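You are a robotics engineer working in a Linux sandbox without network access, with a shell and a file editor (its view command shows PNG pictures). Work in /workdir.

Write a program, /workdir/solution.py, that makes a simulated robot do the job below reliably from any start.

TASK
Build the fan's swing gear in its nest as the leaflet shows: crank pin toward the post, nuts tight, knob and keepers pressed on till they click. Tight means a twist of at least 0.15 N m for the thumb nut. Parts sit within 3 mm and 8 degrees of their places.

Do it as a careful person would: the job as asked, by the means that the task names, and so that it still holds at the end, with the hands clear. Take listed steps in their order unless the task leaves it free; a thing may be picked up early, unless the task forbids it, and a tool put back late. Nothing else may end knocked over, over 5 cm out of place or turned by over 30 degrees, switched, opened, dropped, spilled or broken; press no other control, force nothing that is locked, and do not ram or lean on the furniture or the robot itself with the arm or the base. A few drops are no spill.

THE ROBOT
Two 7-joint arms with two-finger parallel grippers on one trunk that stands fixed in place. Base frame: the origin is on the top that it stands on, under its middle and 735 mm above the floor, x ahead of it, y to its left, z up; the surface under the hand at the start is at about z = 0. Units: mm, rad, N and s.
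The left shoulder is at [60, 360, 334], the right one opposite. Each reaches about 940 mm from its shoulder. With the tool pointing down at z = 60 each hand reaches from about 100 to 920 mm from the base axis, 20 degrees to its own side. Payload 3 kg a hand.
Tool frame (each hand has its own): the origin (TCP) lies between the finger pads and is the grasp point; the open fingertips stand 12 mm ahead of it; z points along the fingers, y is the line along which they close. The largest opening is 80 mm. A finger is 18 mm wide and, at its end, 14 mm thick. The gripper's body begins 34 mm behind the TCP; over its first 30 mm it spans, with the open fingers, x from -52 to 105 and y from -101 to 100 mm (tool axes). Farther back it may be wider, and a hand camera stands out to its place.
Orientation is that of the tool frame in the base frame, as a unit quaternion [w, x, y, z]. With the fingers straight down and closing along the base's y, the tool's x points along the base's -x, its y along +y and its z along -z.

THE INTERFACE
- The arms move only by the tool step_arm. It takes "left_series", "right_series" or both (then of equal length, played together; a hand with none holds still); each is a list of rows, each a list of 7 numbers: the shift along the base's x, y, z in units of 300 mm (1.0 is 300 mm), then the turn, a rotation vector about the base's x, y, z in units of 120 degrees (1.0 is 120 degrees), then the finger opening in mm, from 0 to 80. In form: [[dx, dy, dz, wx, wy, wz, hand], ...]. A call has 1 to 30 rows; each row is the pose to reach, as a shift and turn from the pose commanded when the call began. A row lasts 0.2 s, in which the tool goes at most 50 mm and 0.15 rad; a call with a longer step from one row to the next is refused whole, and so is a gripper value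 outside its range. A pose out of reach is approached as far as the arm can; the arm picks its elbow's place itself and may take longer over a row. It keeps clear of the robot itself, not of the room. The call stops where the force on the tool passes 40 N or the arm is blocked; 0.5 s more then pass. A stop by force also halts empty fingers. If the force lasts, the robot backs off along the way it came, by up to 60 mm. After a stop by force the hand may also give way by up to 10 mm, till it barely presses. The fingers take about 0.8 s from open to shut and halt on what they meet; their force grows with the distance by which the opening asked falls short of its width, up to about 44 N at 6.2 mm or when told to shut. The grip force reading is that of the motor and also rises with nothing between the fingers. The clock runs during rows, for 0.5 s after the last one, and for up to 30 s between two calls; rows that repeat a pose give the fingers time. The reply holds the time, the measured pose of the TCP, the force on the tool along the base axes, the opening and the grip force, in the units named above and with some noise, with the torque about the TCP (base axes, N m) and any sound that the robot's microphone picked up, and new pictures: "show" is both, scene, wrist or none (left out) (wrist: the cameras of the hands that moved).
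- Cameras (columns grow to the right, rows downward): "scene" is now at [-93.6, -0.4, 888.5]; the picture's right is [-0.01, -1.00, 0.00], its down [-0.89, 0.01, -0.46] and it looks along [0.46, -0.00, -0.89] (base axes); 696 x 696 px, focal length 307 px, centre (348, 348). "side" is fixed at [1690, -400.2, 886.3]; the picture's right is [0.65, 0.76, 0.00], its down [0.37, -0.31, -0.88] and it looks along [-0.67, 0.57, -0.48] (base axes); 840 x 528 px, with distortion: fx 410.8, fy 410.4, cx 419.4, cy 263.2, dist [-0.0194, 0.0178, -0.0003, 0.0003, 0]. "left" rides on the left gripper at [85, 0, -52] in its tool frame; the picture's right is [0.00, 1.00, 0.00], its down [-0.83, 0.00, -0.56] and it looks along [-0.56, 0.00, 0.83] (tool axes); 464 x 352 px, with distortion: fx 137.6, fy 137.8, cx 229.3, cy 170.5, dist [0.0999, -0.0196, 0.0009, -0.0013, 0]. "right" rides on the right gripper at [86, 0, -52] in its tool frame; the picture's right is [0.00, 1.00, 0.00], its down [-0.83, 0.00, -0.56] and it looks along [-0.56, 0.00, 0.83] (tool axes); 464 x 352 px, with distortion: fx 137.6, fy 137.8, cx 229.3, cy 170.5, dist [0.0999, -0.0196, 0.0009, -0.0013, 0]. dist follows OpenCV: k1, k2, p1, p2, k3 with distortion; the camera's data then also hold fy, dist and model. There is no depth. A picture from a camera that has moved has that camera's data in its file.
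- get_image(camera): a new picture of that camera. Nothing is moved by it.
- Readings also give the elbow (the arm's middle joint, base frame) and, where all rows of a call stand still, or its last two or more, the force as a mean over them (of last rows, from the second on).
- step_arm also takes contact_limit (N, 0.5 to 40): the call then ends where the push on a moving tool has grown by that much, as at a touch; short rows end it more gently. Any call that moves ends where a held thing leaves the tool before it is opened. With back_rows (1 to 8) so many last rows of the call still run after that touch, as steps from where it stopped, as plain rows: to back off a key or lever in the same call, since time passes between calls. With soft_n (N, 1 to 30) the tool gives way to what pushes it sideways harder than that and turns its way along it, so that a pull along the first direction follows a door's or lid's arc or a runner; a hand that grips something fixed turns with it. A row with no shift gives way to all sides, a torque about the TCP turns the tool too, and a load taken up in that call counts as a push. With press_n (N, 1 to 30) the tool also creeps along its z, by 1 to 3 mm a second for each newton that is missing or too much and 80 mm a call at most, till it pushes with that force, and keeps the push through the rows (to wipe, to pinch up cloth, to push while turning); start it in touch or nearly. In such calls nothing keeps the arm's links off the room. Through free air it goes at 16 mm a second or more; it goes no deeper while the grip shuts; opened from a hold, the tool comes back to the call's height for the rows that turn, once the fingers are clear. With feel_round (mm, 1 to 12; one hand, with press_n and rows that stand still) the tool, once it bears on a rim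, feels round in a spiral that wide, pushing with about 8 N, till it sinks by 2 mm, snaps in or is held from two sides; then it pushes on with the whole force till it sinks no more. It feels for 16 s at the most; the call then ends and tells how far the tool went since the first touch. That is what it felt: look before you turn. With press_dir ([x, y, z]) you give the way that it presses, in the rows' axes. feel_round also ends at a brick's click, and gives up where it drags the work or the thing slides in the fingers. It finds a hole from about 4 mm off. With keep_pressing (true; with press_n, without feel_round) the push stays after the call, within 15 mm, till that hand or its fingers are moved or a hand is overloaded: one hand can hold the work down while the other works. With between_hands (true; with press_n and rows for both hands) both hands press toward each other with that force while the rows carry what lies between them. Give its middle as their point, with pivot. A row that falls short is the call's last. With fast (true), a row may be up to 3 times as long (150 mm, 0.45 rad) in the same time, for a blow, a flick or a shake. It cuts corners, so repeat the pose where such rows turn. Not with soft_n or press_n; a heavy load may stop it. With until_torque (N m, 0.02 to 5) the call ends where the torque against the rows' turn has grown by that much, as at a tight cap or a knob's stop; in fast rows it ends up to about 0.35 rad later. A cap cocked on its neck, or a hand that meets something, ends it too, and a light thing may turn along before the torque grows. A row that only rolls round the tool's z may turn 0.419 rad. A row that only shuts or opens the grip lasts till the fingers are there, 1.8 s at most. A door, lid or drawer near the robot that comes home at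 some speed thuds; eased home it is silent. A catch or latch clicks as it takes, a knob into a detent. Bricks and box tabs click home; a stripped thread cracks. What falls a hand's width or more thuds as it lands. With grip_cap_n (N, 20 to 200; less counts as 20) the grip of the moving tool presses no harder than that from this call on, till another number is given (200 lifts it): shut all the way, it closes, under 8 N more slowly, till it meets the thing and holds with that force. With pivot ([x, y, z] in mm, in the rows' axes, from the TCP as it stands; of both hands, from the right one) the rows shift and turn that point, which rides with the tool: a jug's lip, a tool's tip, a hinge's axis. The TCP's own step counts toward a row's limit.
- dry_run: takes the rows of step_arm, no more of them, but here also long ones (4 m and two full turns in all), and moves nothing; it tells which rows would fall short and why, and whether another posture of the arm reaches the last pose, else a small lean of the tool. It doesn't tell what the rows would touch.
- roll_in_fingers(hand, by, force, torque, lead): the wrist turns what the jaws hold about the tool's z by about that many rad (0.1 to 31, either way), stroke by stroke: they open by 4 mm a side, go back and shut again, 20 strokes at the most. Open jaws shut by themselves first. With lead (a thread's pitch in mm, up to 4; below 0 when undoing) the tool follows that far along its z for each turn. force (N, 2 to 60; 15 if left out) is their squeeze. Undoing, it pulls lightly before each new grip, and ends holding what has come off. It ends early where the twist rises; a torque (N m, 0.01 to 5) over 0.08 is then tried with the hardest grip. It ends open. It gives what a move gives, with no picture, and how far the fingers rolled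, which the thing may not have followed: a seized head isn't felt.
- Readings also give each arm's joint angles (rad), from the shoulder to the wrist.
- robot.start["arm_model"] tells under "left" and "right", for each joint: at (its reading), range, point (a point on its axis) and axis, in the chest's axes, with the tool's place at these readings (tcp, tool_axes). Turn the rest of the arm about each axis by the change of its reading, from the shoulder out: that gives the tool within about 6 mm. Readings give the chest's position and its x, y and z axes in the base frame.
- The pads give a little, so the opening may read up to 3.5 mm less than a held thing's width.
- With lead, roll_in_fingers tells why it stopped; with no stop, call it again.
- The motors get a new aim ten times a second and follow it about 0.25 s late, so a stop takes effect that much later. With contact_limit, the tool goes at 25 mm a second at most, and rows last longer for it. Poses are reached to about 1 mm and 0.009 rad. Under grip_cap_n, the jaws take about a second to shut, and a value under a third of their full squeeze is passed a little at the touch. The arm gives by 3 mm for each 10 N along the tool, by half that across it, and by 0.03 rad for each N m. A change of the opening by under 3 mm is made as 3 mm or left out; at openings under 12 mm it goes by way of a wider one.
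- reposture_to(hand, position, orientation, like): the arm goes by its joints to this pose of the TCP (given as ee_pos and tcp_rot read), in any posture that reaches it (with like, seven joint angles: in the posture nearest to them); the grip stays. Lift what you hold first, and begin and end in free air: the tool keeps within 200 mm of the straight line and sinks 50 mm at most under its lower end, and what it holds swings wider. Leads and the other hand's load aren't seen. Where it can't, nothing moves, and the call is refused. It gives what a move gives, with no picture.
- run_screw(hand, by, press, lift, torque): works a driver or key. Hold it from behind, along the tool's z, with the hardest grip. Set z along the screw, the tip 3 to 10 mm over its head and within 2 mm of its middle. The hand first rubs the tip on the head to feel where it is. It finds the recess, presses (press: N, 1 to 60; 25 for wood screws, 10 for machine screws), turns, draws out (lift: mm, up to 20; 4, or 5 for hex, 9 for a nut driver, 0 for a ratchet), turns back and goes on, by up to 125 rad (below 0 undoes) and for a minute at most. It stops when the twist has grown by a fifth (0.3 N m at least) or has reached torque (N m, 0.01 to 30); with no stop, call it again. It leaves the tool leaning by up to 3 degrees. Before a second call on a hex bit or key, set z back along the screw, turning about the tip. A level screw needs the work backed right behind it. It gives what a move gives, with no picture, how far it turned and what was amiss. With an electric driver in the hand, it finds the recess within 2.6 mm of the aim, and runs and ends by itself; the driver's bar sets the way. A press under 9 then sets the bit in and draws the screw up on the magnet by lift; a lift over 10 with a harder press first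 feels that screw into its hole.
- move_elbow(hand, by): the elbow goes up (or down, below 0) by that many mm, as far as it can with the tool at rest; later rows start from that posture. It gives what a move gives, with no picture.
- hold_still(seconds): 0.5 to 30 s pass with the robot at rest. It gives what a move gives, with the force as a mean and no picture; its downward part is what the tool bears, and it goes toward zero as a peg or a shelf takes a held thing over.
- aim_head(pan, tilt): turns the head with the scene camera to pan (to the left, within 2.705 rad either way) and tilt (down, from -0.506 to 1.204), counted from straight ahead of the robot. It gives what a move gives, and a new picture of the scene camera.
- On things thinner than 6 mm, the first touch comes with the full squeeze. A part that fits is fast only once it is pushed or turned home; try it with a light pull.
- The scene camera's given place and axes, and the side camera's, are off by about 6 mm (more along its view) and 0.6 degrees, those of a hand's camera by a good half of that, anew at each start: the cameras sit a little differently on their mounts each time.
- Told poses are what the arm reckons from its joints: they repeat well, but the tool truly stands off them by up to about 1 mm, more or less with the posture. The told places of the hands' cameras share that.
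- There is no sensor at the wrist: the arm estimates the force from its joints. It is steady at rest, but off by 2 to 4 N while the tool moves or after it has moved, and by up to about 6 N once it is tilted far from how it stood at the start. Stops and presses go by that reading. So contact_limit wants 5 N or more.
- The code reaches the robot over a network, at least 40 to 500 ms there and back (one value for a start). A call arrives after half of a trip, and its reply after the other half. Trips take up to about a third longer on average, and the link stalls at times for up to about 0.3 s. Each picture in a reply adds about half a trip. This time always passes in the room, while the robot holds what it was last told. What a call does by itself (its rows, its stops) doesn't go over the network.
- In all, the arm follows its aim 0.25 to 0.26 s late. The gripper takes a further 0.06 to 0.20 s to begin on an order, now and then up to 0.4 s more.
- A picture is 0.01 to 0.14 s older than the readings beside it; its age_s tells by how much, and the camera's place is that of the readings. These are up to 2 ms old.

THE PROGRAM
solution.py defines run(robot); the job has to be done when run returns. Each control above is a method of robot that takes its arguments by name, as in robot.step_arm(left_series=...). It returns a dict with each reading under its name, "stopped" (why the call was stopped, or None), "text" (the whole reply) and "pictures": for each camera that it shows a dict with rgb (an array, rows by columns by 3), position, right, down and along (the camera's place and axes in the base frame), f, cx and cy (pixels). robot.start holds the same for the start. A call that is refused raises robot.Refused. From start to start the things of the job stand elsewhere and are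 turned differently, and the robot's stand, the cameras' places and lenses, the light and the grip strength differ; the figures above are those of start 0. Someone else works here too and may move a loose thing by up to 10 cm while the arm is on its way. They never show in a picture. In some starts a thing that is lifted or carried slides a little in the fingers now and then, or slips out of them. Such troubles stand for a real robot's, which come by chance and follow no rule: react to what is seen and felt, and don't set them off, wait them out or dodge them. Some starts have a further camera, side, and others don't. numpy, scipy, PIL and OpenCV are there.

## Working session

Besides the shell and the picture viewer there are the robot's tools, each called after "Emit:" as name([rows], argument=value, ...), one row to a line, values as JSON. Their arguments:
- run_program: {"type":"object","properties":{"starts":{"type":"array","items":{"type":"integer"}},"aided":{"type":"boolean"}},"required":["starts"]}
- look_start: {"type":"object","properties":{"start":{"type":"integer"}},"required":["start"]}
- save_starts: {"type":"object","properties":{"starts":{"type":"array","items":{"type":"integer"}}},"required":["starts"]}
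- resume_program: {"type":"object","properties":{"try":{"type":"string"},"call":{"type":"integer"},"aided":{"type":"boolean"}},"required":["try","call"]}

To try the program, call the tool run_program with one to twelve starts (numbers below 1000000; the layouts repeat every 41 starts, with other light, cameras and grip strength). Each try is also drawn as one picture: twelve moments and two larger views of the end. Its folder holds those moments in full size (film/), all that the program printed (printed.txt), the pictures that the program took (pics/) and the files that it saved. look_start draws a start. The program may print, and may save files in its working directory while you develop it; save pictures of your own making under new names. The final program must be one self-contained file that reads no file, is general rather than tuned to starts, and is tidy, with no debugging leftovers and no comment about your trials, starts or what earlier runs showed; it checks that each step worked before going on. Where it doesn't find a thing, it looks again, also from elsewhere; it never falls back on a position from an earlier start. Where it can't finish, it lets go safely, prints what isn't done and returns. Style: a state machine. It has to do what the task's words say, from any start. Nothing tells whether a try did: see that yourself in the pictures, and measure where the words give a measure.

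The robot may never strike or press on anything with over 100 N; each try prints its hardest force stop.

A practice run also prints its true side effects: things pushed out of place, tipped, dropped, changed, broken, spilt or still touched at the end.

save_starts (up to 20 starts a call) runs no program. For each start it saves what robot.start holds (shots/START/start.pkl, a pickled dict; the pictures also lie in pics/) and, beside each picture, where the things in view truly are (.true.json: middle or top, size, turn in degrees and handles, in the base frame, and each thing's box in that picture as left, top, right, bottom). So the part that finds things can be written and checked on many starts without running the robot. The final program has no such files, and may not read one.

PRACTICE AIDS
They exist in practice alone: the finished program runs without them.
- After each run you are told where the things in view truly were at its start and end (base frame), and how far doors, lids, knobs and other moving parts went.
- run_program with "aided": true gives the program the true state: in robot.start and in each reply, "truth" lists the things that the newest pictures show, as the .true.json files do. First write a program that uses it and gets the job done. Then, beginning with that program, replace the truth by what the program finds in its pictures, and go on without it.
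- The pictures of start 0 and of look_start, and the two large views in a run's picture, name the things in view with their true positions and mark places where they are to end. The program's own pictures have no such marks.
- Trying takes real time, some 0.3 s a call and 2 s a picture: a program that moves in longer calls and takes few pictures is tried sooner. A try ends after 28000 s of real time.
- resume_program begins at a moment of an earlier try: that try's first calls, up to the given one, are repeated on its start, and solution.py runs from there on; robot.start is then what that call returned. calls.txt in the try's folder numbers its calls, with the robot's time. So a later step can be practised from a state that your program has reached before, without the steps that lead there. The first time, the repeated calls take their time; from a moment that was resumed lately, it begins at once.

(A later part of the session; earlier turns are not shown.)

Emit:
run_program(starts=[460,461,462,463,465,466,467,468,469,470], aided=true)

```text
start 460: the program ran to its end; ended at 1656 s after 709 calls; force stops 0; side effects: none; picture: runs/044_start460/film.png
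truly, at the start (base frame, mm): worm shaft middle [244.0, 220.0, 26.0], turned -90.0 degrees; clutch spindle middle [220.0, 300.0, 44.0], turned -90.0 degrees; idler gear middle [294.0, 279.0, 23.0], turned -115.0 degrees; crank gear middle [409.0, 305.0, 44.0], turned 166.0 degrees; worm gear middle [436.0, 171.0, 20.0], turned 5.0 degrees; gear case lid middle [409.0, -233.0, 23.0], turned -74.0 degrees; swing link middle [285.0, -150.0, 23.0], turned -90.0 degrees; thumb nut middle [140.0, -106.0, 9.0], turned 17.0 degrees; thumb nut middle [231.0, -384.0, 12.0], turned -177.0 degrees; pull knob middle [190.0, -333.0, 21.0], turned -19.0 degrees; swing gear leaflet middle [582.0, 50.0, 133.0], turned -90.0 degrees; gear case middle [310.0, 32.0, 45.0], turned -90.0 degrees; swing gear board middle [310.0, 50.0, 14.0], turned -90.0 degrees
truly, at the end (base frame, mm): worm shaft middle [304.0, 101.0, 33.0], turned -91.0 degrees; clutch spindle middle [310.0, 82.0, 47.0], turned 158.0 degrees; idler gear middle [310.0, 56.0, 35.0], turned -116.0 degrees; crank gear middle [309.0, 26.0, 47.0], turned -92.0 degrees; gear case lid middle [310.0, 55.0, 49.0], turned -91.0 degrees; swing link middle [333.0, 20.0, 62.0], turned -85.0 degrees; thumb nut middle [351.0, 50.0, 66.0], turned -80.0 degrees; thumb nut middle [269.0, 51.0, 66.0], turned -90.0 degrees; pull knob middle [190.0, -333.0, 21.0], turned -19.0 degrees
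step 10 t 1656 cpu 422 MB 403 ['7 dropped on purpose', '8 dropped on purpose', '10 dropped on purpose', '10 no grip on the link', '10 no grip on the link', '10 no grip on the link', '10 no grip on the link', '10 no grip on the link']

start 461: the program ran to its end; ended at 2118 s after 757 calls; force stops 0; side effects: none; picture: runs/044_start461/film.png
truly, at the start (base frame, mm): worm shaft middle [294.0, 170.0, 26.0], turned -90.0 degrees; clutch spindle middle [270.0, 250.0, 44.0], turned -90.0 degrees; idler gear middle [490.0, 311.0, 23.0], turned 105.0 degrees; crank gear middle [362.0, 419.0, 44.0], turned -26.0 degrees; worm gear middle [377.0, 206.0, 20.0], turned -117.0 degrees; gear case lid middle [481.0, -306.0, 23.0], turned 104.0 degrees; swing link middle [335.0, -200.0, 23.0], turned -90.0 degrees; thumb nut middle [215.0, -251.0, 19.0], turned 142.0 degrees; thumb nut middle [253.0, -401.0, 19.0], turned 32.0 degrees; pull knob middle [185.0, -400.0, 9.0], turned 100.0 degrees; link keeper middle [405.0, -466.0, 6.0], turned 114.0 degrees; link keeper middle [374.0, -375.0, 18.0], turned -18.0 degrees; swing gear leaflet middle [632.0, 0.0, 133.0], turned -90.0 degrees; gear case middle [360.0, -18.0, 45.0], turned -90.0 degrees; swing gear board middle [360.0, 0.0, 14.0], turned -90.0 degrees
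truly, at the end (base frame, mm): worm shaft middle [356.0, 51.0, 33.0], turned -90.0 degrees; clutch spindle middle [360.0, 32.0, 47.0], turned -51.0 degrees; idler gear middle [360.0, 6.0, 35.0], turned -4.0 degrees; crank gear middle [360.0, -24.0, 47.0], turned -90.0 degrees; gear case lid middle [360.0, 4.0, 49.0], turned -90.0 degrees; swing link middle [307.0, -87.0, 20.0], turned 18.0 degrees; thumb nut middle [401.0, 0.0, 66.0], turned 13.0 degrees; thumb nut middle [319.0, 0.0, 66.0], turned -119.0 degrees; pull knob middle [185.0, -400.0, 9.0], turned 100.0 degrees
step 10 t 2117 cpu 539 MB 403 ['0 dropped on purpose', '2 the right arm did not get through: stopped in ro', '3 dropped on purpose', '6 dropped on purpose', '7 dropped on purpose', '10 dropped on purpose', '10 no grip on the link', '10 no grip on the link']

start 462: the program ran to its end; ended at 1184 s after 594 calls; force stops 0; side effects: none; picture: runs/044_start462/film.png
truly, at the start (base frame, mm): worm shaft middle [295.0, 120.0, 26.0], turned -90.0 degrees; clutch spindle middle [270.0, 200.0, 44.0], turned -90.0 degrees; idler gear middle [390.0, 309.0, 23.0], turned 85.0 degrees; crank gear middle [348.0, 195.0, 44.0], turned -82.0 degrees; worm gear middle [475.0, 129.0, 20.0], turned 56.0 degrees; gear case lid middle [431.0, -426.0, 23.0], turned 10.0 degrees; swing link middle [335.0, -250.0, 23.0], turned -90.0 degrees; thumb nut middle [294.0, -182.0, 19.0], turned -79.0 degrees; thumb nut middle [279.0, -406.0, 19.0], turned 38.0 degrees; pull knob middle [203.0, -323.0, 21.0], turned 135.0 degrees; link keeper middle [471.0, -333.0, 18.0], turned 53.0 degrees; link keeper middle [415.0, -295.0, 18.0], turned -112.0 degrees; swing gear leaflet middle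 [632.0, -50.0, 133.0], turned -90.0 degrees; gear case middle [360.0, -68.0, 45.0], turned -90.0 degrees; swing gear board middle [360.0, -50.0, 14.0], turned -90.0 degrees
truly, at the end (base frame, mm): worm shaft middle [351.0, -17.0, 33.0], turned 90.0 degrees; clutch spindle middle [347.0, -30.0, 38.0], turned -38.0 degrees; idler axle middle [367.0, -45.0, 27.0], turned 149.0 degrees; idler gear middle [460.0, 9.0, 23.0], turned 14.0 degrees; crank gear middle [358.0, 193.0, 37.0], turned -66.0 degrees; worm gear middle [472.0, 111.0, 20.0], turned 56.0 degrees; clutch spring middle [198.0, -289.0, 17.0], turned -120.0 degrees; gear case lid middle [428.0, -444.0, 23.0], turned 10.0 degrees; swing link middle [332.0, -267.0, 23.0], turned -90.0 degrees; thumb nut middle [291.0, -200.0, 19.0], turned -79.0 degrees; thumb nut middle [276.0, -424.0, 19.0], turned 38.0 degrees; pull knob middle [200.0, -341.0, 21.0], turned 135.0 degrees; link keeper middle [468.0, -351.0, 18.0], turned 53.0 degrees; link keeper middle [412.0, -313.0, 18.0], turned -112.0 degrees
step 3 t 1183 cpu 398 MB 402 ['0 dropped on purpose', '2 dropped on purpose', '2 the fingers do not hold the clutch spindle', '3 the idler gear is not where it was', '3 the idler gear does not go in', '3 the idler gear does not go in', '3 the idler gear is not where it was', '3 the idler gear does not go in']

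start 463: the simulator could not run this start; take another

start 465: the program ran to its end; ended at 2309 s after 1007 calls; force stops 0; side effects: none; picture: runs/044_start465/film.png
truly, at the start (base frame, mm): worm shaft middle [294.0, 270.0, 26.0], turned -90.0 degrees; clutch spindle middle [270.0, 350.0, 44.0], turned -90.0 degrees; idler gear middle [344.0, 440.0, 23.0], turned -172.0 degrees; crank gear middle [452.0, 416.0, 44.0], turned -163.0 degrees; worm gear middle [478.0, 293.0, 20.0], turned 13.0 degrees; gear case lid middle [472.0, -212.0, 23.0], turned 90.0 degrees; swing link middle [335.0, -100.0, 23.0], turned -90.0 degrees; thumb nut middle [276.0, -9.0, 19.0], turned 44.0 degrees; thumb nut middle [255.0, -297.0, 19.0], turned -105.0 degrees; link keeper middle [352.0, -160.0, 18.0], turned -77.0 degrees; swing gear leaflet middle [632.0, 100.0, 133.0], turned -90.0 degrees; gear case middle [360.0, 82.0, 45.0], turned -90.0 degrees; swing gear board middle [360.0, 100.0, 14.0], turned -90.0 degrees
truly, at the end (base frame, mm): worm shaft middle [355.0, 151.0, 33.0], turned -90.0 degrees; clutch spindle middle [360.0, 132.0, 47.0], turned -79.0 degrees; idler gear middle [361.0, 106.0, 35.0], turned -173.0 degrees; crank gear middle [360.0, 76.0, 47.0], turned -87.0 degrees; worm gear middle [361.0, 132.0, 38.0], turned -57.0 degrees; gear case lid middle [361.0, 105.0, 49.0], turned -90.0 degrees; swing link middle [360.0, 40.0, 67.0], turned -91.0 degrees; thumb nut middle [401.0, 100.0, 66.0], turned -50.0 degrees; thumb nut middle [319.0, 100.0, 66.0], turned 1.0 degrees; pull knob middle [360.0, 132.0, 79.0], turned -70.0 degrees; link keeper middle [361.0, 69.0, 75.0], turned -9.0 degrees; link keeper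 middle [364.0, 47.0, 75.0], turned -114.0 degrees
step 13 t 2309 cpu 486 MB 413 ['10 dropped on purpose', '11 dropped on purpose', '12 dropped on purpose', 'he keeper is not in its seat', 'he keeper is not in its seat', '13 dropped on purpose', 'gave up']

start 466: the program ran to its end; ended at 1209 s after 511 calls; force stops 0; side effects: none; picture: runs/044_start466/film.png
truly, at the start (base frame, mm): worm shaft middle [294.0, 70.0, 26.0], turned -90.0 degrees; clutch spindle middle [270.0, 150.0, 44.0], turned -90.0 degrees; idler gear middle [314.0, 245.0, 23.0], turned 109.0 degrees; crank gear middle [324.0, 153.0, 44.0], turned -123.0 degrees; worm gear middle [487.0, -165.0, 20.0], turned -125.0 degrees; clutch spring middle [244.0, -303.0, 17.0], turned -23.0 degrees; gear case lid middle [471.0, -379.0, 23.0], turned -8.0 degrees; swing link middle [335.0, -300.0, 23.0], turned -90.0 degrees; thumb nut middle [178.0, -288.0, 12.0], turned 90.0 degrees; thumb nut middle [240.0, -518.0, 19.0], turned 16.0 degrees; pull knob middle [212.0, -471.0, 21.0], turned 51.0 degrees; link keeper middle [367.0, -526.0, 8.0], turned 3.0 degrees; link keeper middle [367.0, -411.0, 18.0], turned -4.0 degrees; swing gear leaflet middle [632.0, -100.0, 133.0], turned -90.0 degrees; gear case middle [360.0, -118.0, 45.0], turned -90.0 degrees; swing gear board middle [360.0, -100.0, 14.0], turned -90.0 degrees
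truly, at the end (base frame, mm): worm shaft middle [355.0, -49.0, 33.0], turned -90.0 degrees; clutch spindle middle [366.0, -59.0, 36.0], turned -63.0 degrees; idler axle middle [360.0, -94.0, 35.0], turned -116.0 degrees; idler gear middle [314.0, 245.0, 23.0], turned 109.0 degrees; crank gear middle [324.0, 153.0, 44.0], turned -123.0 degrees; worm gear middle [487.0, -165.0, 20.0], turned -125.0 degrees; clutch spring middle [244.0, -303.0, 17.0], turned -23.0 degrees; gear case lid middle [471.0, -379.0, 23.0], turned -8.0 degrees; swing link middle [335.0, -300.0, 23.0], turned -90.0 degrees; thumb nut middle [178.0, -288.0, 12.0], turned 90.0 degrees; thumb nut middle [315.0, -474.0, 19.0], turned 18.0 degrees; pull knob middle [212.0, -471.0, 21.0], turned 51.0 degrees
step 2 t 1209 cpu 711 MB 709 ['0 dropped on purpose', '0 the worm shaft is not where it was', '2 dropped on purpose', '2 the fingers met something on the way down', 'e clutch spindle is not in its seat', '2 the clutch spindle is not where it was', '2 the fingers met something on the way down', 'gave up']

start 467: the program ran to its end; ended at 874 s after 369 calls; force stops 0; side effects: none; picture: runs/044_start467/film.png
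truly, at the start (base frame, mm): worm shaft middle [294.0, 220.0, 26.0], turned -90.0 degrees; clutch spindle middle [270.0, 300.0, 44.0], turned -90.0 degrees; idler gear middle [484.0, 280.0, 23.0], turned -9.0 degrees; crank gear middle [463.0, 362.0, 44.0], turned 73.0 degrees; worm gear middle [491.0, 97.0, 20.0], turned -149.0 degrees; gear case lid middle [436.0, -224.0, 23.0], turned 84.0 degrees; swing link middle [335.0, -150.0, 23.0], turned -90.0 degrees; thumb nut middle [213.0, -174.0, 19.0], turned 120.0 degrees; thumb nut middle [243.0, -364.0, 19.0], turned 118.0 degrees; pull knob middle [218.0, -230.0, 21.0], turned -83.0 degrees; link keeper middle [349.0, -421.0, 6.0], turned 34.0 degrees; link keeper middle [447.0, -422.0, 6.0], turned -98.0 degrees; swing gear leaflet middle [632.0, 50.0, 133.0], turned -90.0 degrees; gear case middle [360.0, 32.0, 45.0], turned -90.0 degrees; swing gear board middle [360.0, 50.0, 14.0], turned -90.0 degrees
truly, at the end (base frame, mm): worm shaft middle [354.0, 101.0, 33.0], turned -90.0 degrees; clutch spindle middle [360.0, 82.0, 47.0], turned -71.0 degrees; idler axle middle [360.0, 56.0, 35.0], turned -89.0 degrees; idler gear middle [359.0, 56.0, 35.0], turned -9.0 degrees; crank gear middle [360.0, 26.0, 47.0], turned -89.0 degrees; worm gear middle [376.0, 72.0, 36.0], turned 93.0 degrees; clutch spring middle [223.0, -124.0, 17.0], turned -176.0 degrees; gear case lid middle [436.0, -224.0, 23.0], turned 84.0 degrees; swing link middle [335.0, -150.0, 23.0], turned -90.0 degrees; thumb nut middle [213.0, -174.0, 19.0], turned 120.0 degrees; thumb nut middle [243.0, -364.0, 19.0], turned 118.0 degrees; pull knob middle [218.0, -230.0, 21.0], turned -83.0 degrees; link keeper middle [447.0, -422.0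, 6.0], turned -98.0 degrees
step 5 t 874 cpu 533 MB 409 ['5 dropped on purpose', '5 no grip on the worm gear', '5 no grip on the worm gear', '5 no grip on the worm gear', '5 no grip on the worm gear', '5 no grip on the worm gear', 'gave up']

start 468: the program ran to its end; ended at 1417 s after 582 calls; force stops 0; side effects: none; picture: runs/044_start468/film.png
truly, at the start (base frame, mm): worm shaft middle [294.0, 120.0, 26.0], turned -90.0 degrees; clutch spindle middle [270.0, 200.0, 44.0], turned -90.0 degrees; idler gear middle [407.0, 354.0, 23.0], turned 21.0 degrees; crank gear middle [504.0, 208.0, 44.0], turned 75.0 degrees; worm gear middle [335.0, 167.0, 20.0], turned 12.0 degrees; gear case lid middle [446.0, -390.0, 23.0], turned -131.0 degrees; swing link middle [335.0, -250.0, 23.0], turned -90.0 degrees; thumb nut middle [293.0, -313.0, 19.0], turned 145.0 degrees; thumb nut middle [189.0, -394.0, 9.0], turned -58.0 degrees; pull knob middle [261.0, -368.0, 21.0], turned -139.0 degrees; link keeper middle [470.0, -270.0, 18.0], turned -151.0 degrees; link keeper middle [335.0, -405.0, 18.0], turned -90.0 degrees; swing gear leaflet middle [632.0, -50.0, 133.0], turned -90.0 degrees; gear case middle [360.0, -68.0, 45.0], turned -90.0 degrees; swing gear board middle [360.0, -50.0, 14.0], turned -90.0 degrees
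truly, at the end (base frame, mm): worm shaft middle [353.0, 1.0, 33.0], turned -90.0 degrees; clutch spindle middle [360.0, -18.0, 47.0], turned 29.0 degrees; idler gear middle [359.0, -44.0, 35.0], turned 22.0 degrees; crank gear middle [360.0, -74.0, 47.0], turned -95.0 degrees; gear case lid middle [359.0, -44.0, 49.0], turned -90.0 degrees; swing link middle [335.0, -250.0, 23.0], turned -90.0 degrees; thumb nut middle [280.0, -148.0, 19.0], turned 116.0 degrees; thumb nut middle [189.0, -394.0, 9.0], turned -58.0 degrees; pull knob middle [261.0, -368.0, 21.0], turned -139.0 degrees; link keeper middle [470.0, -270.0, 18.0], turned -151.0 degrees; link keeper middle [335.0, -405.0, 18.0], turned -90.0 degrees
step 8 t 1416 cpu 612 MB 397 ['2 the right arm was stopped: stopped (right hand):', '2 the right arm did not get through: stopped in ro', '8 the left arm was stopped: stopped (left hand): t', 'gave up']

start 469: the program ran to its end; ended at 1426 s after 607 calls; force stops 0; side effects: none; picture: runs/044_start469/film.png
truly, at the start (base frame, mm): worm shaft middle [245.0, 270.0, 26.0], turned -90.0 degrees; clutch spindle middle [220.0, 350.0, 44.0], turned -90.0 degrees; idler gear middle [293.0, 430.0, 23.0], turned -123.0 degrees; crank gear middle [408.0, 365.0, 44.0], turned -82.0 degrees; worm gear middle [419.0, 148.0, 20.0], turned -50.0 degrees; gear case lid middle [380.0, -125.0, 23.0], turned -90.0 degrees; swing link middle [285.0, -100.0, 23.0], turned -90.0 degrees; thumb nut middle [233.0, -177.0, 19.0], turned 14.0 degrees; thumb nut middle [12.0, -233.0, 7.0], turned -150.0 degrees; pull knob middle [219.0, -348.0, 9.0], turned 140.0 degrees; link keeper middle [342.0, -362.0, 6.0], turned 64.0 degrees; link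 keeper middle [349.0, -251.0, 18.0], turned 23.0 degrees; swing gear leaflet middle [582.0, 100.0, 133.0], turned -90.0 degrees; gear case middle [310.0, 82.0, 45.0], turned -90.0 degrees; swing gear board middle [310.0, 100.0, 14.0], turned -90.0 degrees
truly, at the end (base frame, mm): worm shaft middle [306.0, 152.0, 33.0], turned -90.0 degrees; clutch spindle middle [310.0, 132.0, 47.0], turned 19.0 degrees; idler axle middle [310.0, 107.0, 35.0], turned -166.0 degrees; idler gear middle [310.0, 107.0, 35.0], turned -120.0 degrees; crank gear middle [311.0, 76.0, 47.0], turned -89.0 degrees; worm gear middle [310.0, 132.0, 38.0], turned 10.0 degrees; clutch spring middle [301.0, 87.0, 42.0], turned -148.0 degrees; gear case lid middle [380.0, -125.0, 23.0], turned -90.0 degrees; swing link middle [285.0, -100.0, 23.0], turned -90.0 degrees; thumb nut middle [233.0, -177.0, 19.0], turned 14.0 degrees; thumb nut middle [12.0, -233.0, 7.0], turned -150.0 degrees; pull knob middle [219.0, -348.0, 9.0], turned 140.0 degrees
step 6 t 1426 cpu 867 MB 676 ['2 dropped on purpose', '4 dropped on purpose', '6 dropped on purpose', '6 no grip on the clutch spring', '6 no grip on the clutch spring', '6 no grip on the clutch spring', '6 no grip on the clutch spring', '6 no grip on the clutch spring']

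start 470: the simulator could not run this start; take another
```

```bash
cd /workdir; for s in 460 461 462 465 466 467 468 469; do echo == $s; grep -E 'DROP|on case|TROUBLE|not in its seat|plan ' runs/044_start$s/dev.txt | grep -E -A4 'DROP |TROUBLE' | cut -c1-260 | head -48; done; grep -l leant runs/044*/trace.pkl
```

```text
== 460
  DROP lid [11.03 -4.59 62.23]
  TROUBLE 7 dropped on purpose
  on case lid [307.01  43.37  51.8 ] 0.39 [(93, 87), (94, 88)] [(([312.,  52.,  65.]), -90.0, 9)]
  fit on case lid [311.85  50.97  78.37] [ 0.1  -0.05 -0.99] -90 [0.5  0.4  0.33] [95, 96]
  fit on case lid [312.55  52.1   65.46] [-0.   -0.15  0.99] -89 [0.83 0.39 0.87] [95, 96, 97]
  plan 1.34 True risk 0.4 left [312.37  69.42  76.22] yaw -90 lean 1 -> [310.15  73.97  56.75] yaw -90 lean -7
--
  DROP thumb nut [ 0.42 -2.66 24.2 ]
  TROUBLE 8 dropped on purpose
  plan 2.5 True risk 1.1 left [388.2   30.03  31.8 ] yaw -10 lean 0 -> [351.18  50.24  79.8 ] yaw -40 lean 0
  plan 13.47 False risk 3.0 right [ 236.53 -389.41   25.74] yaw 93 lean -28 -> [ 377.29 -238.16   27.47] yaw 60 lean 53
  plan 1.0 True risk 0.3 left [ 371.01 -250.39   26.8 ] yaw -40 lean 0 -> [269.18  50.13  74.8 ] yaw 0 lean 0
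  plan 1.42 True risk 0.3 left [ 285.47 -149.85   30.3 ] yaw -90 lean 0 -> [310.27  -9.32  74.6 ] yaw -90 lean 0
  DROP link [ 1.63 19.04 37.49]
  TROUBLE 10 dropped on purpose
  on case link [327.82  33.58  58.8 ] 0.3 [(131, 126), (132, 127)] [(([333.,  20.,  62.]), -85.0, 180)]
  fit on case link [332.91  19.46  62.56] [-0. -0.  1.] 95 [0.95 0.34 0.79] [133, 134]
  TROUBLE 10 no grip on the link
  on case link [327.82  33.58  58.8 ] 0.3 [(136, 126), (137, 127)] [(([333.,  20.,  62.]), -85.0, 180)]
  fit on case link [332.9   19.56  62.55] [-0.02 -0.    1.  ] -85 [0.95 0.33 0.78] [138, 139]
  TROUBLE 10 no grip on the link
  on case link [327.82  33.58  58.8 ] 0.31 [(141, 126), (142, 127)] [(([333.,  20.,  62.]), -85.0, 180)]
  fit on case link [332.86  19.5   62.63] [-0.02 -0.    1.  ] -85 [0.95 0.34 0.76] [143, 144]
  TROUBLE 10 no grip on the link
  on case link [330.02  29.17  58.8 ] 0.31 [(146, 126), (147, 127)] [(([333.,  20.,  62.]), -85.0, 180)]
  fit on case link [332.85  19.56  62.52] [-0.03  0.    1.  ] 95 [0.94 0.32 0.79] [148, 149]
  TROUBLE 10 no grip on the link
  on case link [330.02  26.97  58.8 ] 0.3 [(151, 126), (152, 127)] [(([333.,  20.,  62.]), -85.0, 180)]
  fit on case link [332.94  19.48  62.52] [-0.01 -0.    1.  ] 95 [0.94 0.32 0.75] [153, 154]
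  TROUBLE 10 no grip on the link
  TROUBLE gave up
== 461
  DROP worm shaft [ 11.69 -31.33  74.55]
  TROUBLE 0 dropped on purpose
  on case worm shaft [333.34   6.66  51.84] 0.32 [(44, 38), (45, 39)] [(([366.,  12.,  43.]), -100.0, 77)]
  fit on case worm shaft [365.39   5.87  53.59] [0. 0. 1.] 0 [0.28 0.05 0.32] [46, 47]
  fit on case worm shaft [366.34  11.25  44.23] [ 1.   -0.01 -0.02] -1 [0.57 0.19 0.59] [46, 47, 48]
  plan 5.46 False risk 0.7 left [371.98  11.18  50.09] yaw 179 lean -1 -> [454.15  60.    25.04] yaw -0 lean 0
--
  TROUBLE 2 the right arm did not get through: stopped in row 4 (right hand): the held thing left the tool; the commanded pose is now the measured one
  plan 0.42 True risk 0.3 right [270.28 249.94  59.84] yaw 10 lean 0 -> [359.69  31.84  62.84] yaw 50 lean 0
  plan 2.23 True risk 0.3 left [490.49 310.62  35.84] yaw -40 lean 0 -> [359.73   5.84  47.84] yaw -40 lean 0
  DROP idler gear [-1.07 -1.51 42.29]
  TROUBLE 3 dropped on purpose
  plan 27.7 False risk 2.5 left [341.53 -35.05  48.63] yaw 100 lean -30 -> [ 279.89 -113.12   33.75] yaw -90 lean 53
  plan 17.39 False risk 0.9 right [275.92 -95.28  34.59] yaw 89 lean 46 -> [ 279.89 -110.42   32.23] yaw 90 lean -38
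  plan 2.13 True risk 0.3 left [ 280.53 -108.53   35.84] yaw -40 lean 0 -> [359.73   5.84  47.84] yaw -40 lean 0
  plan 1.72 True risk 1.0 left [362.36 418.6   61.28] yaw 5 lean 7 -> [360.17 -24.83  64.28] yaw -60 lean 7
--
  DROP clutch spring [ 2.17  1.04 44.13]
  TROUBLE 6 dropped on purpose
  on case clutch spring [357.14  33.47  44.84] 0.23 [(115, 110), (116, 111)] [(([360.,  33.,  51.]), -1.0, 0)]
  fit on case clutch spring [360.11  32.61  51.97] [0. 0. 1.] 0 [0.62 0.21 0.71] [117, 118]
  plan 1.14 True risk 0.4 right [ 485.23 -323.48   30.84] yaw -76 lean 0 -> [359.7   22.84  56.84] yaw 90 lean 0
  DROP lid [-0.1   2.22 33.2 ]
  TROUBLE 7 dropped on purpose
  on case lid [353.38  -0.59  37.84] 0.39 [(127, 121), (128, 122)] [(([360.,   4.,  49.]), -90.0, 0)]
  fit on case lid [359.4    4.28  48.96] [0. 0. 1.] -90 [0.78 0.41 0.88] [129, 130]
  plan 2.39 True risk 1.5 left [ 214.88 -251.21   26.84] yaw 80 lean 0 -> [400.74  -0.09  74.84] yaw 0 lean 0
  plan 2.8 True risk 1.8 right [ 252.73 -401.     26.84] yaw 130 lean 0 -> [318.74  -0.22  74.84] yaw 0 lean 0
--
  DROP link [-15.43   1.43  37.27]
  TROUBLE 10 dropped on purpose
  TROUBLE 10 no grip on the link
  TROUBLE 10 no grip on the link
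  TROUBLE 10 no grip on the link
  TROUBLE 10 no grip on the link
  TROUBLE 10 no grip on the link
  TROUBLE gave up
== 462
  DROP worm shaft [-15.1  -23.46  73.83]
  TROUBLE 0 dropped on purpose
  on case worm shaft [353.23 -19.41  16.67] 0.32 [(47, 38), (48, 39)] [(([324., -11.,  39.]), 123.0, 122)]
  fit on case worm shaft [324.13 -10.74  39.1 ] [0.84 0.01 0.54] 24 [0.98 0.42 0.75] [49, 50]
  plan 4.23 True risk 0.6 left [290.61 -11.18  28.33] yaw -179 lean 25 -> [320.55   1.26  41.09] yaw 180 lean -8
  plan 0.74 True risk 0.4 right [270.8  269.93  47.67] yaw 40 lean 0 -> [360.38 -44.19  50.67] yaw 40 lean 0
--
  DROP clutch spindle [-2.24  0.77 20.89]
  TROUBLE 2 dropped on purpose
  on case clutch spindle [376.87  -8.41  37.67] 0.27 [(71, 64), (72, 65)] [(([374., -16.,  37.]), -36.0, 75)]
  fit on case clutch spindle [377.84 -18.9   40.9 ] [0.41 0.91 0.07] 67 [0.38 0.23 0.51] [73, 74]
  plan 5.39 False risk 1.6 right [377.84 -18.9   46.9 ] yaw -24 lean -0 -> [270.51  49.93  25.35] yaw 90 lean 0
  TROUBLE 2 the fingers do not hold the clutch spindle
  on case clutch spindle [ 360.28 -140.73   23.67] 0.33 [(84, 64), (85, 65)] [(([345., -31.,  38.]), -175.0, 72)]
  fit on case clutch spindle [ 334.28 -110.86   40.93] [0. 0. 1.] 0 [0.32 0.22 0.24] [86, 87]
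  fit on case clutch spindle [ 351.98 -112.68   44.9 ] [0.87 0.12 0.48] 0 [0.29 0.26 0.29] [86, 87, 88]
  plan 2.18 True risk 0.3 right [390.54 308.19  35.67] yaw 40 lean 0 -> [360.38 -44.19  47.67] yaw 40 lean 0
  TROUBLE 3 the idler gear is not where it was
  plan 2.16 True risk 0.3 right [387.99 290.38  35.67] yaw 70 lean 0 -> [360.38 -44.19  47.67] yaw 40 lean 0
  TROUBLE 3 the idler gear does not go in
  TROUBLE 3 the idler gear does not go in
  plan 2.11 True risk 0.3 right [461.16   9.89  35.67] yaw 30 lean 0 -> [360.38 -44.19  47.67] yaw 40 lean 0
  TROUBLE 3 the idler gear is not where it was
  plan 2.11 True risk 0.3 right [399.67  88.14  35.67] yaw 50 lean 0 -> [360.38 -44.19  47.67] yaw 40 lean 0
  TROUBLE 3 the idler gear does not go in
  TROUBLE gave up
== 465
  DROP link [ 4.66  8.47 37.2 ]
  TROUBLE 10 dropped on purpose
  on case link [379.79  83.3   59.05] 0.35 [(120, 113), (121, 114)] [(([380.,  55.,  62.]), -90.0, 180)]
  fit on case link [379.6   54.3   62.51] [-0.04 -0.    1.  ] 91 [0.75 0.37 0.57] [122, 123]
  plan 5.25 True risk 3.5 left [379.07  54.27  75.5 ] yaw -89 lean 0 -> [360.04  40.41  79.85] yaw -90 lean 0
  plan 3.26 True risk 1.0 left [ 176.51 -248.17   18.59] yaw -160 lean -22 -> [359.11 134.07  88.09] yaw -70 lean -22
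  DROP pull knob [ 11.9  -10.87  30.31]
  TROUBLE 11 dropped on purpose
  on case pull knob [372.96 113.02  52.05] 0.26 [(136, 131), (137, 132)] [(([378., 122.,  69.]), -80.0, 0)]
  fit on case pull knob [377.9  121.31  68.96] [0.03 0.01 1.  ] 0 [0.8  0.25 0.61] [138, 139]
  plan 0.68 True risk 0.5 left [378.16 121.45  79.16] yaw -50 lean 0 -> [359.9  131.91  88.55] yaw -40 lean 0
  plan 1.33 True risk 0.3 left [ 352.07 -159.89   26.05] yaw -40 lean 0 -> [360.    68.91  83.35] yaw -90 lean 0
  DROP keeper [ 5.09  7.91 30.28]
  TROUBLE 12 dropped on purpose
  plan 1.33 True risk 0.3 left [ 378.94 -310.86   26.05] yaw -40 lean 0 -> [360.    68.91  83.35] yaw -90 lean 0
Step 14: the keeper is not in its seat
Step 14: the keeper is not in its seat
  plan 24.17 False risk 10.7 right [379.45  98.59  79.79] yaw 159 lean -30 -> [467.83  30.07  31.55] yaw -0 lean 23
--
  DROP keeper [ 3.29 33.8  30.84]
  TROUBLE 13 dropped on purpose
  TROUBLE gave up
== 466
  DROP worm shaft [  0.86 -10.14  74.05]
  TROUBLE 0 dropped on purpose
  on case worm shaft [369.5  -67.48  16.78] 0.28 [(48, 38), (49, 39)] [(([355., -61.,  42.]), -90.0, 26)]
  fit on case worm shaft [348.76 -62.62  54.26] [ 0.93 -0.04  0.36] 1 [0.69 0.18 0.49] [50, 51]
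  plan 4.55 True risk 1.3 left [313.79 -59.62  49.63] yaw -6 lean -14 -> [320.   -49.21  41.2 ] yaw -0 lean 8
  TROUBLE 0 the worm shaft is not where it was
  on case worm shaft [355.09 -72.28  51.78] 0.27 [(59, 38), (60, 39)] [(([355., -61.,  42.]), -90.0, 26)]
  fit on case worm shaft [355.27 -61.44  42.23] [ 1.   -0.    0.01] 0 [0.8  0.26 0.64] [61, 62]
  plan 5.34 True risk 2.6 right [319.77 -59.86  50.6 ] yaw -0 lean 0 -> [318.89 -49.21  41.28] yaw -0 lean -0
  plan 0.62 True risk 0.3 right [270.25 219.45  47.78] yaw 60 lean 0 -> [359.84 -94.67  50.78] yaw 40 lean 0
--
  DROP clutch spindle [ -4.36 -25.67  85.21]
  TROUBLE 2 dropped on purpose
  on case clutch spindle [347.57 -69.15  16.78] 0.3 [(82, 77), (83, 78)] [(([367., -61.,  37.]), -8.0, 75)]
  fit on case clutch spindle [363.39 -67.56  32.13] [ 0.87 -0.03  0.48] 6 [0.65 0.04 0.49] [84, 85]
  plan 10.41 False risk 4.8 right [380.61 -68.24  52.08] yaw -2 lean 1 -> [438.59  61.58  28.57] yaw 150 lean 30
  TROUBLE 2 the fingers met something on the way down
  on case clutch spindle [372.22 -65.04  23.78] 0.29 [(89, 77), (90, 78)] [(([366., -60.,  37.]), -57.0, 75)]
  fit on case clutch spindle [371.6  -63.14  42.85] [0. 0. 1.] 0 [0.48 0.1  0.43] [91, 92]
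  fit on case clutch spindle [371.63 -63.42  43.13] [0. 0. 1.] 0 [0.41 0.09 0.4 ] [91, 92, 93]
Step 3: the clutch spindle is not in its seat
--
  TROUBLE 2 the clutch spindle is not where it was
  on case clutch spindle [349.62 -69.15  23.78] 0.29 [(135, 77), (136, 78)] [(([366., -60.,  37.]), -57.0, 75)]
  fit on case clutch spindle [355.74 -68.95  29.34] [0.87 0.02 0.48] -7 [0.59 0.08 0.47] [137, 138]
  plan 13.53 False risk 6.1 right [373.08 -70.14  49.25] yaw -174 lean -1 -> [369.79  27.62  34.59] yaw 30 lean -22
  TROUBLE 2 the fingers met something on the way down
  TROUBLE gave up
== 467
  DROP worm gear [  5.69 -24.29  69.7 ]
  TROUBLE 5 dropped on purpose
  TROUBLE 5 no grip on the worm gear
  TROUBLE 5 no grip on the worm gear
  TROUBLE 5 no grip on the worm gear
  TROUBLE 5 no grip on the worm gear
  TROUBLE 5 no grip on the worm gear
  TROUBLE gave up
== 468
  TROUBLE 2 the right arm was stopped: stopped (right hand): the held thing left the tool; the commanded pose is now the measured one
  plan 4.88 False risk 0.4 right [280.55 159.34  25.93] yaw 96 lean -5 -> [409.31  99.54  25.7 ] yaw -0 lean 0
  plan 8.28 True risk 2.7 right [376.36  96.2   27.85] yaw -3 lean -28 -> [365.37  -8.98  58.74] yaw 60 lean 68
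  TROUBLE 2 the right arm did not get through: stopped in row 4 (right hand): the held thing left the tool; the commanded pose is now the measured one
  plan 3.85 False risk 0.3 left [465.45  87.32  25.58] yaw -8 lean -2 -> [380.42  99.54  28.13] yaw 180 lean -7
  plan 8.08 True risk 2.5 right [377.52  98.24  27.85] yaw 1 lean -28 -> [365.37  -8.98  58.74] yaw 60 lean 68
  plan 2.37 True risk 0.5 left [407.14 352.94  36.  ] yaw -40 lean 0 -> [359.91 -44.48  48.  ] yaw -40 lean 0
  plan 0.89 True risk 0.3 left [504.67 207.43  61.5 ] yaw -59 lean 0 -> [359.94 -74.48  64.5 ] yaw 130 lean 0
--
  TROUBLE 8 the left arm was stopped: stopped (left hand): the held thing left the tool; the commanded pose is now the measured one
  plan 9.51 False risk 0.7 left [ 301.31 -286.15   25.5 ] yaw -114 lean -0 -> [ 269.28 -272.04   25.5 ] yaw -114 lean -0
  plan 9.23 False risk 0.6 left [ 294.42 -258.19   25.5 ] yaw -6 lean 0 -> [ 298.32 -223.41   25.5 ] yaw -6 lean 0
  plan 9.29 False risk 0.7 left [ 293.07 -224.18   25.5 ] yaw 5 lean -0 -> [ 289.94 -189.32   25.5 ] yaw 5 lean -0
  plan 9.32 False risk 0.7 left [ 287.04 -191.02   25.5 ] yaw 10 lean 0 -> [ 281.21 -156.51   25.5 ] yaw 10 lean 0
--
  TROUBLE gave up
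== 469
  DROP clutch spindle [-18.23 -30.17  85.19]
  TROUBLE 2 dropped on purpose
  on case clutch spindle [303.25  58.98  38.12] 0.31 [(57, 51), (58, 52)] [(([315.,  67.,  36.]), 92.0, 75)]
  fit on case clutch spindle [314.25  64.56  39.46] [0.94 0.33 0.02] 124 [0.39 0.18 0.47] [59, 60]
  plan 6.94 False risk 1.9 right [319.79  68.42  49.8 ] yaw 19 lean 0 -> [383.62   3.05  30.32] yaw 150 lean -0
  plan 3.53 False risk 0.3 left [376.67   6.99  25.7 ] yaw -31 lean 2 -> [400.23  69.69  28.25] yaw -0 lean 7
--
  DROP crank gear [-17.37  -6.02  84.77]
  TROUBLE 4 dropped on purpose
  on case crank gear [292.9   81.81  24.12] 0.37 [(90, 85), (91, 86)] [(([293.,  69.,  56.]), -96.0, 0)]
  fit on case crank gear [291.73  70.    55.98] [0.01 0.   1.  ] -96 [0.8  0.4  0.56] [92, 93]
  plan 0.49 True risk 0.3 left [291.95  70.05  73.83] yaw -56 lean 0 -> [309.65  76.23  64.62] yaw -50 lean 0
  plan 2.45 True risk 0.5 right [418.74 147.51  34.62] yaw 30 lean 0 -> [309.95 132.23  52.62] yaw 90 lean 0
--
  DROP clutch spring [-4.04 -8.38 53.7 ]
  TROUBLE 6 dropped on purpose
  on case clutch spring [299.65  86.45  38.12] 0.39 [(112, 107), (113, 108)] [(([301.,  87.,  42.]), -148.0, 0)]
  fit on case clutch spring [298.38  87.47  40.91] [-0.83  0.53  0.17] 121 [0.37 0.25 0.57] [114, 115]
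  TROUBLE 6 no grip on the clutch spring
  on case clutch spring [298.39  86.45  38.12] 0.41 [(118, 107), (119, 108)] [(([301.,  87.,  42.]), -148.0, 0)]
  fit on case clutch spring [298.38  87.76  40.92] [-0.83  0.53  0.19] 144 [0.42 0.25 0.54] [120, 121]
  TROUBLE 6 no grip on the clutch spring
  on case clutch spring [299.65  86.45  38.12] 0.4 [(124, 107), (125, 108)] [(([301.,  87.,  42.]), -148.0, 0)]
  fit on case clutch spring [298.65  87.55  42.13] [-0.87  0.5   0.  ] -120 [0.36 0.24 0.45] [126, 127]
  fit on case clutch spring [298.64  87.18  41.89] [ 0.88 -0.47  0.  ] 62 [0.26 0.19 0.47] [126, 127, 128]
  TROUBLE 6 no grip on the clutch spring
  on case clutch spring [299.65  86.45  38.12] 0.39 [(130, 107), (131, 108)] [(([301.,  87.,  42.]), -148.0, 0)]
  fit on case clutch spring [299.23  88.22  41.28] [-0.83  0.55  0.08] 149 [0.39 0.23 0.6 ] [132, 133]
  TROUBLE 6 no grip on the clutch spring
  on case clutch spring [299.65  86.45  38.12] 0.4 [(136, 107), (137, 108)] [(([301.,  87.,  42.]), -148.0, 0)]
  fit on case clutch spring [298.24  87.48  41.22] [-0.83  0.51  0.21] -45 [0.38 0.25 0.6 ] [138, 139]
  TROUBLE 6 no grip on the clutch spring
  TROUBLE gave up
```

```bash
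cd /workdir && sed -n '/TROUBLE 8 the left/,$p' runs/044_start468/dev.txt | cut -c1-240 | head -70
```

```text
  TROUBLE 8 the left arm was stopped: stopped (left hand): the held thing left the tool; the commanded pose is now the measured one
[475] t=1063 cpu=342 pic=119 step 8 thumb nut: recover
[477] t=1065 cpu=342 pic=119 step 8 thumb nut: survey
  sighting thumb nut [ 323.37 -294.83   17.  ] 0.66
  inspect thumb nut [ 323.37 -296.3    17.  ] 0.58
  inspect thumb nut [ 323.37 -296.3    17.  ] 0.59
  fit thumb nut [ 323.18 -295.79   19.41] [-0.  0. -1.] 21 [1.52 0.86 0.54] [(([ 323., -295.,   19.]), 102.0, 180), (([ 189., -394.,    9.]), -58.0, 29)]
[488] t=1081 cpu=344 pic=122 step 8 thumb nut: choose
  plan 9.51 False risk 0.7 left [ 301.31 -286.15   25.5 ] yaw -114 lean -0 -> [ 269.28 -272.04   25.5 ] yaw -114 lean -0
[488] t=1081 cpu=383 pic=122 step 8 thumb nut: approach
  near [-0.03 -0.4   0.1 ] [0. 0. 0.] 0.62 [ 323.15 -296.19   18.61] [(([ 323., -295.,   19.]), 102.0, 180), (([ 189., -394.,    9.]), -58.0, 29)]
[494] t=1122 cpu=383 pic=123 step 8 thumb nut: rake
  behind [0.02 0.36 0.29] [ 0.2  0.5 -0.2]
  raked [-35.19  15.96   0.  ] [-32.    14.51  -0.  ] [ 0.6  0.  -0.2]
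[498] t=1130 cpu=383 pic=123 step 8 thumb nut: find_again
  inspect thumb nut [ 291.15 -281.68   17.  ] 0.57
  inspect thumb nut [ 291.15 -281.68   17.  ] 0.57
  fit thumb nut [ 291.76 -281.95   19.29] [ 0.  0. -1.] 147 [1.66 0.9  0.59] [(([ 292., -282.,   19.]), 102.0, 180), (([ 189., -394.,    9.]), -58.0, 29)]
[506] t=1144 cpu=385 pic=125 step 8 thumb nut: survey
[506] t=1144 cpu=385 pic=125 step 8 thumb nut: choose
  plan 9.23 False risk 0.6 left [ 294.42 -258.19   25.5 ] yaw -6 lean 0 -> [ 298.32 -223.41   25.5 ] yaw -6 lean 0
[506] t=1144 cpu=449 pic=125 step 8 thumb nut: approach
  near [ 0.55 -0.44  0.06] [0. 0. 0.] 0.74 [ 292.32 -282.39   18.56] [(([ 292., -282.,   19.]), 102.0, 180), (([ 189., -394.,    9.]), -58.0, 29)]
[512] t=1187 cpu=449 pic=126 step 8 thumb nut: rake
  behind [0.32 0.23 0.34] [-1.9  0.4  1.9]
  raked [ 3.67 38.71  0.  ] [ 3.34 35.22 -0.  ] [-0.7 -0.3 -0.1]
[516] t=1196 cpu=449 pic=126 step 8 thumb nut: find_again
  inspect thumb nut [ 295.66 -248.64   17.  ] 0.58
  inspect thumb nut [ 295.66 -248.64   17.  ] 0.59
  fit thumb nut [ 295.21 -247.99   19.21] [-0.  0. -1.] 153 [1.69 0.9  0.6 ] [(([ 295., -248.,   19.]), 102.0, 180), (([ 189., -394.,    9.]), -58.0, 29)]
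[524] t=1209 cpu=450 pic=128 step 8 thumb nut: survey
[524] t=1209 cpu=450 pic=128 step 8 thumb nut: choose
  plan 9.29 False risk 0.7 left [ 293.07 -224.18   25.5 ] yaw 5 lean -0 -> [ 289.94 -189.32   25.5 ] yaw 5 lean -0
[524] t=1209 cpu=499 pic=128 step 8 thumb nut: approach
  near [ 0.54 -0.17  0.03] [0. 0. 0.] 0.7 [ 295.76 -248.16   18.54] [(([ 295., -248.,   19.]), 102.0, 180), (([ 189., -394.,    9.]), -58.0, 29)]
[530] t=1252 cpu=499 pic=129 step 8 thumb nut: rake
  behind [-0.42  0.25  0.06] [-1.5  0.1  0.6]
  raked [-4.04 38.51  0.  ] [-3.68 35.03 -0.  ] [-1.3  0.4 -0.4]
[534] t=1261 cpu=500 pic=129 step 8 thumb nut: find_again
  inspect thumb nut [ 292.08 -214.61   17.  ] 0.57
  inspect thumb nut [ 292.08 -214.61   17.  ] 0.58
  fit thumb nut [ 291.01 -214.59   19.31] [ 0.  0. -1.] 145 [1.7  0.9  0.62] [(([ 291., -214.,   19.]), 113.0, 180), (([ 189., -394.,    9.]), -58.0, 29)]
[542] t=1274 cpu=501 pic=131 step 8 thumb nut: survey
[542] t=1274 cpu=501 pic=131 step 8 thumb nut: choose
  plan 9.32 False risk 0.7 left [ 287.04 -191.02   25.5 ] yaw 10 lean 0 -> [ 281.21 -156.51   25.5 ] yaw 10 lean 0
[542] t=1274 cpu=552 pic=131 step 8 thumb nut: approach
  near [0.73 0.07 0.04] [0. 0. 0.] 0.71 [ 291.74 -214.52   18.54] [(([ 291., -214.,   19.]), 113.0, 180), (([ 189., -394.,    9.]), -58.0, 29)]
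[548] t=1318 cpu=552 pic=132 step 8 thumb nut: rake
  behind [ 0.04  0.25 -0.14] [ 0.8 -0.5  0.4]
  raked [-7.2  37.88  0.  ] [-6.55 34.44 -0.  ] [0.5 1.  0.3]
[552] t=1327 cpu=552 pic=132 step 8 thumb nut: find_again
  inspect thumb nut [ 285.19 -181.55   17.  ] 0.57
  inspect thumb nut [ 285.19 -181.55   17.  ] 0.58
  fit thumb nut [ 284.64 -181.52   19.43] [ 0.  0. -1.] 180 [1.73 0.88 0.69] [(([ 285., -181.,   19.]), 118.0, 180), (([ 189., -394.,    9.]), -58.0, 29)]
[560] t=1340 cpu=553 pic=134 step 8 thumb nut: survey
[560] t=1340 cpu=553 pic=134 step 8 thumb nut: choose
  plan 9.28 False risk 0.7 left [ 281.07 -157.88   25.5 ] yaw 9 lean 0 -> [ 275.84 -123.27   25.5 ] yaw 9 lean 0
[560] t=1340 cpu=610 pic=134 step 8 thumb nut: approach
  near [ 0.54 -0.1   0.06] [0. 0. 0.] 0.71 [ 285.17 -181.63   18.56] [(([ 285., -181.,   19.]), 118.0, 180), (([ 189., -394.,    9.]), -58.0, 29)]
[566] t=1384 cpu=610 pic=135 step 8 thumb nut: rake
  behind [ 0.1   0.18 -0.06] [-1.4  0.5  1.2]
  raked [-6.34 38.16  0.  ] [-5.76 34.71 -0.  ] [ 1.4 -1.3  1.2]
[570] t=1392 cpu=610 pic=135 step 8 thumb nut: find_again
  inspect thumb nut [ 279.41 -148.39   17.  ] 0.58
  inspect thumb nut [ 277.94 -152.81   17.  ] 0.46
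  fit thumb nut [ 279.58 -148.33   19.09] [ 0. -0. -1.] -147 [1.72 0.75 0.72] [(([ 280., -148.,   19.]), 116.0, 180), (([ 189., -394.,    9.]), -58.0, 29)]
  TROUBLE gave up
Not done: thumb nut, thumb nut, link, pull knob, keeper, keeper
```

```bash
cd /workdir && sed -n '/DROP link/,$p' runs/044_start461/dev.txt | cut -c1-240 | head -20; sed -n '/DROP clutch spindle/,$p' runs/044_start462/dev.txt | grep -v 'sighting\|  inspect' | cut -c1-240 | head -50
```

```text
  DROP link [-15.43   1.43  37.27]
  TROUBLE 10 dropped on purpose
[687] t=1850 cpu=393 pic=152 step 10 link: recover
[689] t=1852 cpu=393 pic=152 step 10 link: survey
  sighting link [332.34 -80.32  16.84] 0.41
  inspect link [332.34 -80.32  16.84] 0.37
  inspect link [332.34 -78.11  23.84] 0.31
  fit link [306.94 -87.3   20.1 ] [-0.31  0.95  0.  ] -162 [1.41 0.53 0.74] [(([307., -87.,  20.]), 18.0, 90)]
[700] t=1872 cpu=396 pic=155 step 10 link: choose
  TROUBLE 10 no grip on the link
[700] t=1872 cpu=422 pic=155 step 10 link: recover
[702] t=1903 cpu=422 pic=155 step 10 link: survey
  sighting link [332.18 -80.04  16.84] 0.48
  inspect link [332.18 -80.04  16.84] 0.36
  inspect link [332.18 -77.84  23.84] 0.33
  fit link [306.62 -87.26  20.03] [-0.31  0.95  0.  ] -162 [1.4  0.52 0.74] [(([307., -87.,  20.]), 18.0, 90)]
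[713] t=1924 cpu=426 pic=158 step 10 link: choose
  TROUBLE 10 no grip on the link
[713] t=1924 cpu=450 pic=158 step 10 link: recover
[715] t=1954 cpu=450 pic=158 step 10 link: survey
  DROP clutch spindle [-2.24  0.77 20.89]
  TROUBLE 2 dropped on purpose
[264] t=511 cpu=75 pic=68 step 2 clutch spindle: recover
[266] t=513 cpu=75 pic=68 step 2 clutch spindle: survey
  on case clutch spindle [376.87  -8.41  37.67] 0.27 [(71, 64), (72, 65)] [(([374., -16.,  37.]), -36.0, 75)]
  fit on case clutch spindle [377.84 -18.9   40.9 ] [0.41 0.91 0.07] 67 [0.38 0.23 0.51] [73, 74]
[289] t=544 cpu=80 pic=75 step 2 clutch spindle: choose
  plan 5.39 False risk 1.6 right [377.84 -18.9   46.9 ] yaw -24 lean -0 -> [270.51  49.93  25.35] yaw 90 lean 0
[289] t=544 cpu=118 pic=75 step 2 clutch spindle: approach
  near [0.47 0.35 0.  ] [-0.    0.    0.22] 0.44 [378.2 -18.5  40.9] [(([374., -16.,  37.]), -36.0, 75)]
[294] t=586 cpu=118 pic=76 step 2 clutch spindle: grip
  width 0.0 [-4.9 -0.2  6.7] [-0.6  0.2  3.3]
  TROUBLE 2 the fingers do not hold the clutch spindle
[296] t=592 cpu=118 pic=76 step 2 clutch spindle: recover
[298] t=596 cpu=118 pic=76 step 2 clutch spindle: survey
  fit clutch spindle [314.3  -12.75  51.53] [-0.17  0.26  0.95] 120 [0.36 0.31 0.32] [(([345., -31.,  38.]), -175.0, 72)]
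  fit clutch spindle [319.2  -70.04  41.85] [0. 0. 1.] 0 [0.46 0.19 0.27] [(([345., -31.,  38.]), -175.0, 72)]
  on case clutch spindle [ 360.28 -140.73   23.67] 0.33 [(84, 64), (85, 65)] [(([345., -31.,  38.]), -175.0, 72)]
  fit on case clutch spindle [ 334.28 -110.86   40.93] [0. 0. 1.] 0 [0.32 0.22 0.24] [86, 87]
  fit on case clutch spindle [ 351.98 -112.68   44.9 ] [0.87 0.12 0.48] 0 [0.29 0.26 0.29] [86, 87, 88]
  fit clutch spindle [ 206.51 -115.45   35.42] [-0.21  0.13  0.97] -179 [0.7  0.36 0.44] [(([345., -31.,  38.]), -175.0, 72)]
  fit clutch spindle [209.82 -92.63  16.76] [-0.32 -0.94 -0.14] -109 [0.3  0.07 0.42] [(([345., -31.,  38.]), -175.0, 72)]
  fit clutch spindle [ 198.17 -343.36   38.59] [-0.  0. -1.] 180 [0.49 0.35 0.33] [(([345., -31.,  38.]), -175.0, 72)]
  fit clutch spindle [ 184.69 -341.21   12.58] [-0.69 -0.   -0.73] -16 [0.57 0.41 0.31] [(([345., -31.,  38.]), -175.0, 72)]
  fit clutch spindle [ 454.41 -478.97   43.  ] [0.78 0.27 0.57] 1 [0.65 0.42 0.44] [(([345., -31.,  38.]), -175.0, 72)]
  fit clutch spindle [ 454.08 -478.67   42.65] [0.78 0.27 0.57] 1 [0.39 0.34 0.36] [(([345., -31.,  38.]), -175.0, 72)]
  fit clutch spindle [ 199.55 -353.33    9.05] [ 0.05 -0.53 -0.84] 82 [0.44 0.24 0.42] [(([345., -31.,  38.]), -175.0, 72)]
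  fit clutch spindle [ 185.62 -345.51   11.91] [-0.66 -0.18 -0.73] 16 [0.46 0.39 0.36] [(([345., -31.,  38.]), -175.0, 72)]
  fit clutch spindle [ 339.7  -281.24   28.65] [0.32 0.81 0.48] 76 [0.58 0.2  0.28] [(([345., -31.,  38.]), -175.0, 72)]
  fit clutch spindle [ 332.86 -295.09   41.9 ] [0. 0. 1.] 0 [0.61 0.23 0.35] [(([345., -31.,  38.]), -175.0, 72)]
  fit clutch spindle [ 359.2  -157.26   41.81] [-0.  0. -1.] 180 [0.51 0.24 0.34] [(([345., -31.,  38.]), -175.0, 72)]
  fit clutch spindle [ 359.28 -157.24   41.72] [ 0. -0. -1.] -180 [0.43 0.17 0.32] [(([345., -31.,  38.]), -175.0, 72)]
[476] t=970 cpu=379 pic=128 step 2 clutch spindle: verify
  near seat [-0.13  0.22 -0.1 ] [ 0.88 -0.45  0.  ] 0.35 TRUE [(([-15.41, -12.81,  -8.17]), (-175.0, 72))]
    tint 0.83 True
[485] t=988 cpu=380 pic=130 step 2 clutch spindle: next_step
[485] t=988 cpu=380 pic=130 step 3 idler gear: choose
  plan 2.18 True risk 0.3 right [390.54 308.19  35.67] yaw 40 lean 0 -> [360.38 -44.19  47.67] yaw 40 lean 0
[485] t=988 cpu=383 pic=130 step 3 idler gear: approach
  near [-0.91  0.66 -0.03] [0. 0. 0.] 0.17 [389.63 308.85  22.78] [(([387., 291.,  23.]), 85.0, 0)]
  TROUBLE 3 the idler gear is not where it was
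[490] t=1004 cpu=383 pic=131 step 3 idler gear: recover
[492] t=1007 cpu=383 pic=131 step 3 idler gear: survey
  fit idler gear [387.99 290.38  23.14] [0. 0. 1.] 0 [1.67 0.89 0.67] [(([387., 291.,  23.]), 85.0, 0)]
[503] t=1021 cpu=385 pic=134 step 3 idler gear: choose
  plan 2.16 True risk 0.3 right [387.99 290.38  35.67] yaw 70 lean 0 -> [360.38 -44.19  47.67] yaw 40 lean 0
[503] t=1021 cpu=388 pic=134 step 3 idler gear: approach
  near [-0.42  0.76  0.1 ] [0. 0. 0.] 0.86 [387.57 291.14  22.91] [(([387., 291.,  23.]), 85.0, 0)]
[509] t=1036 cpu=388 pic=135 step 3 idler gear: grip
  width 13.5 [ 0.5  0.2 -0.9] [ 0.43 -0.04  0.34]
```

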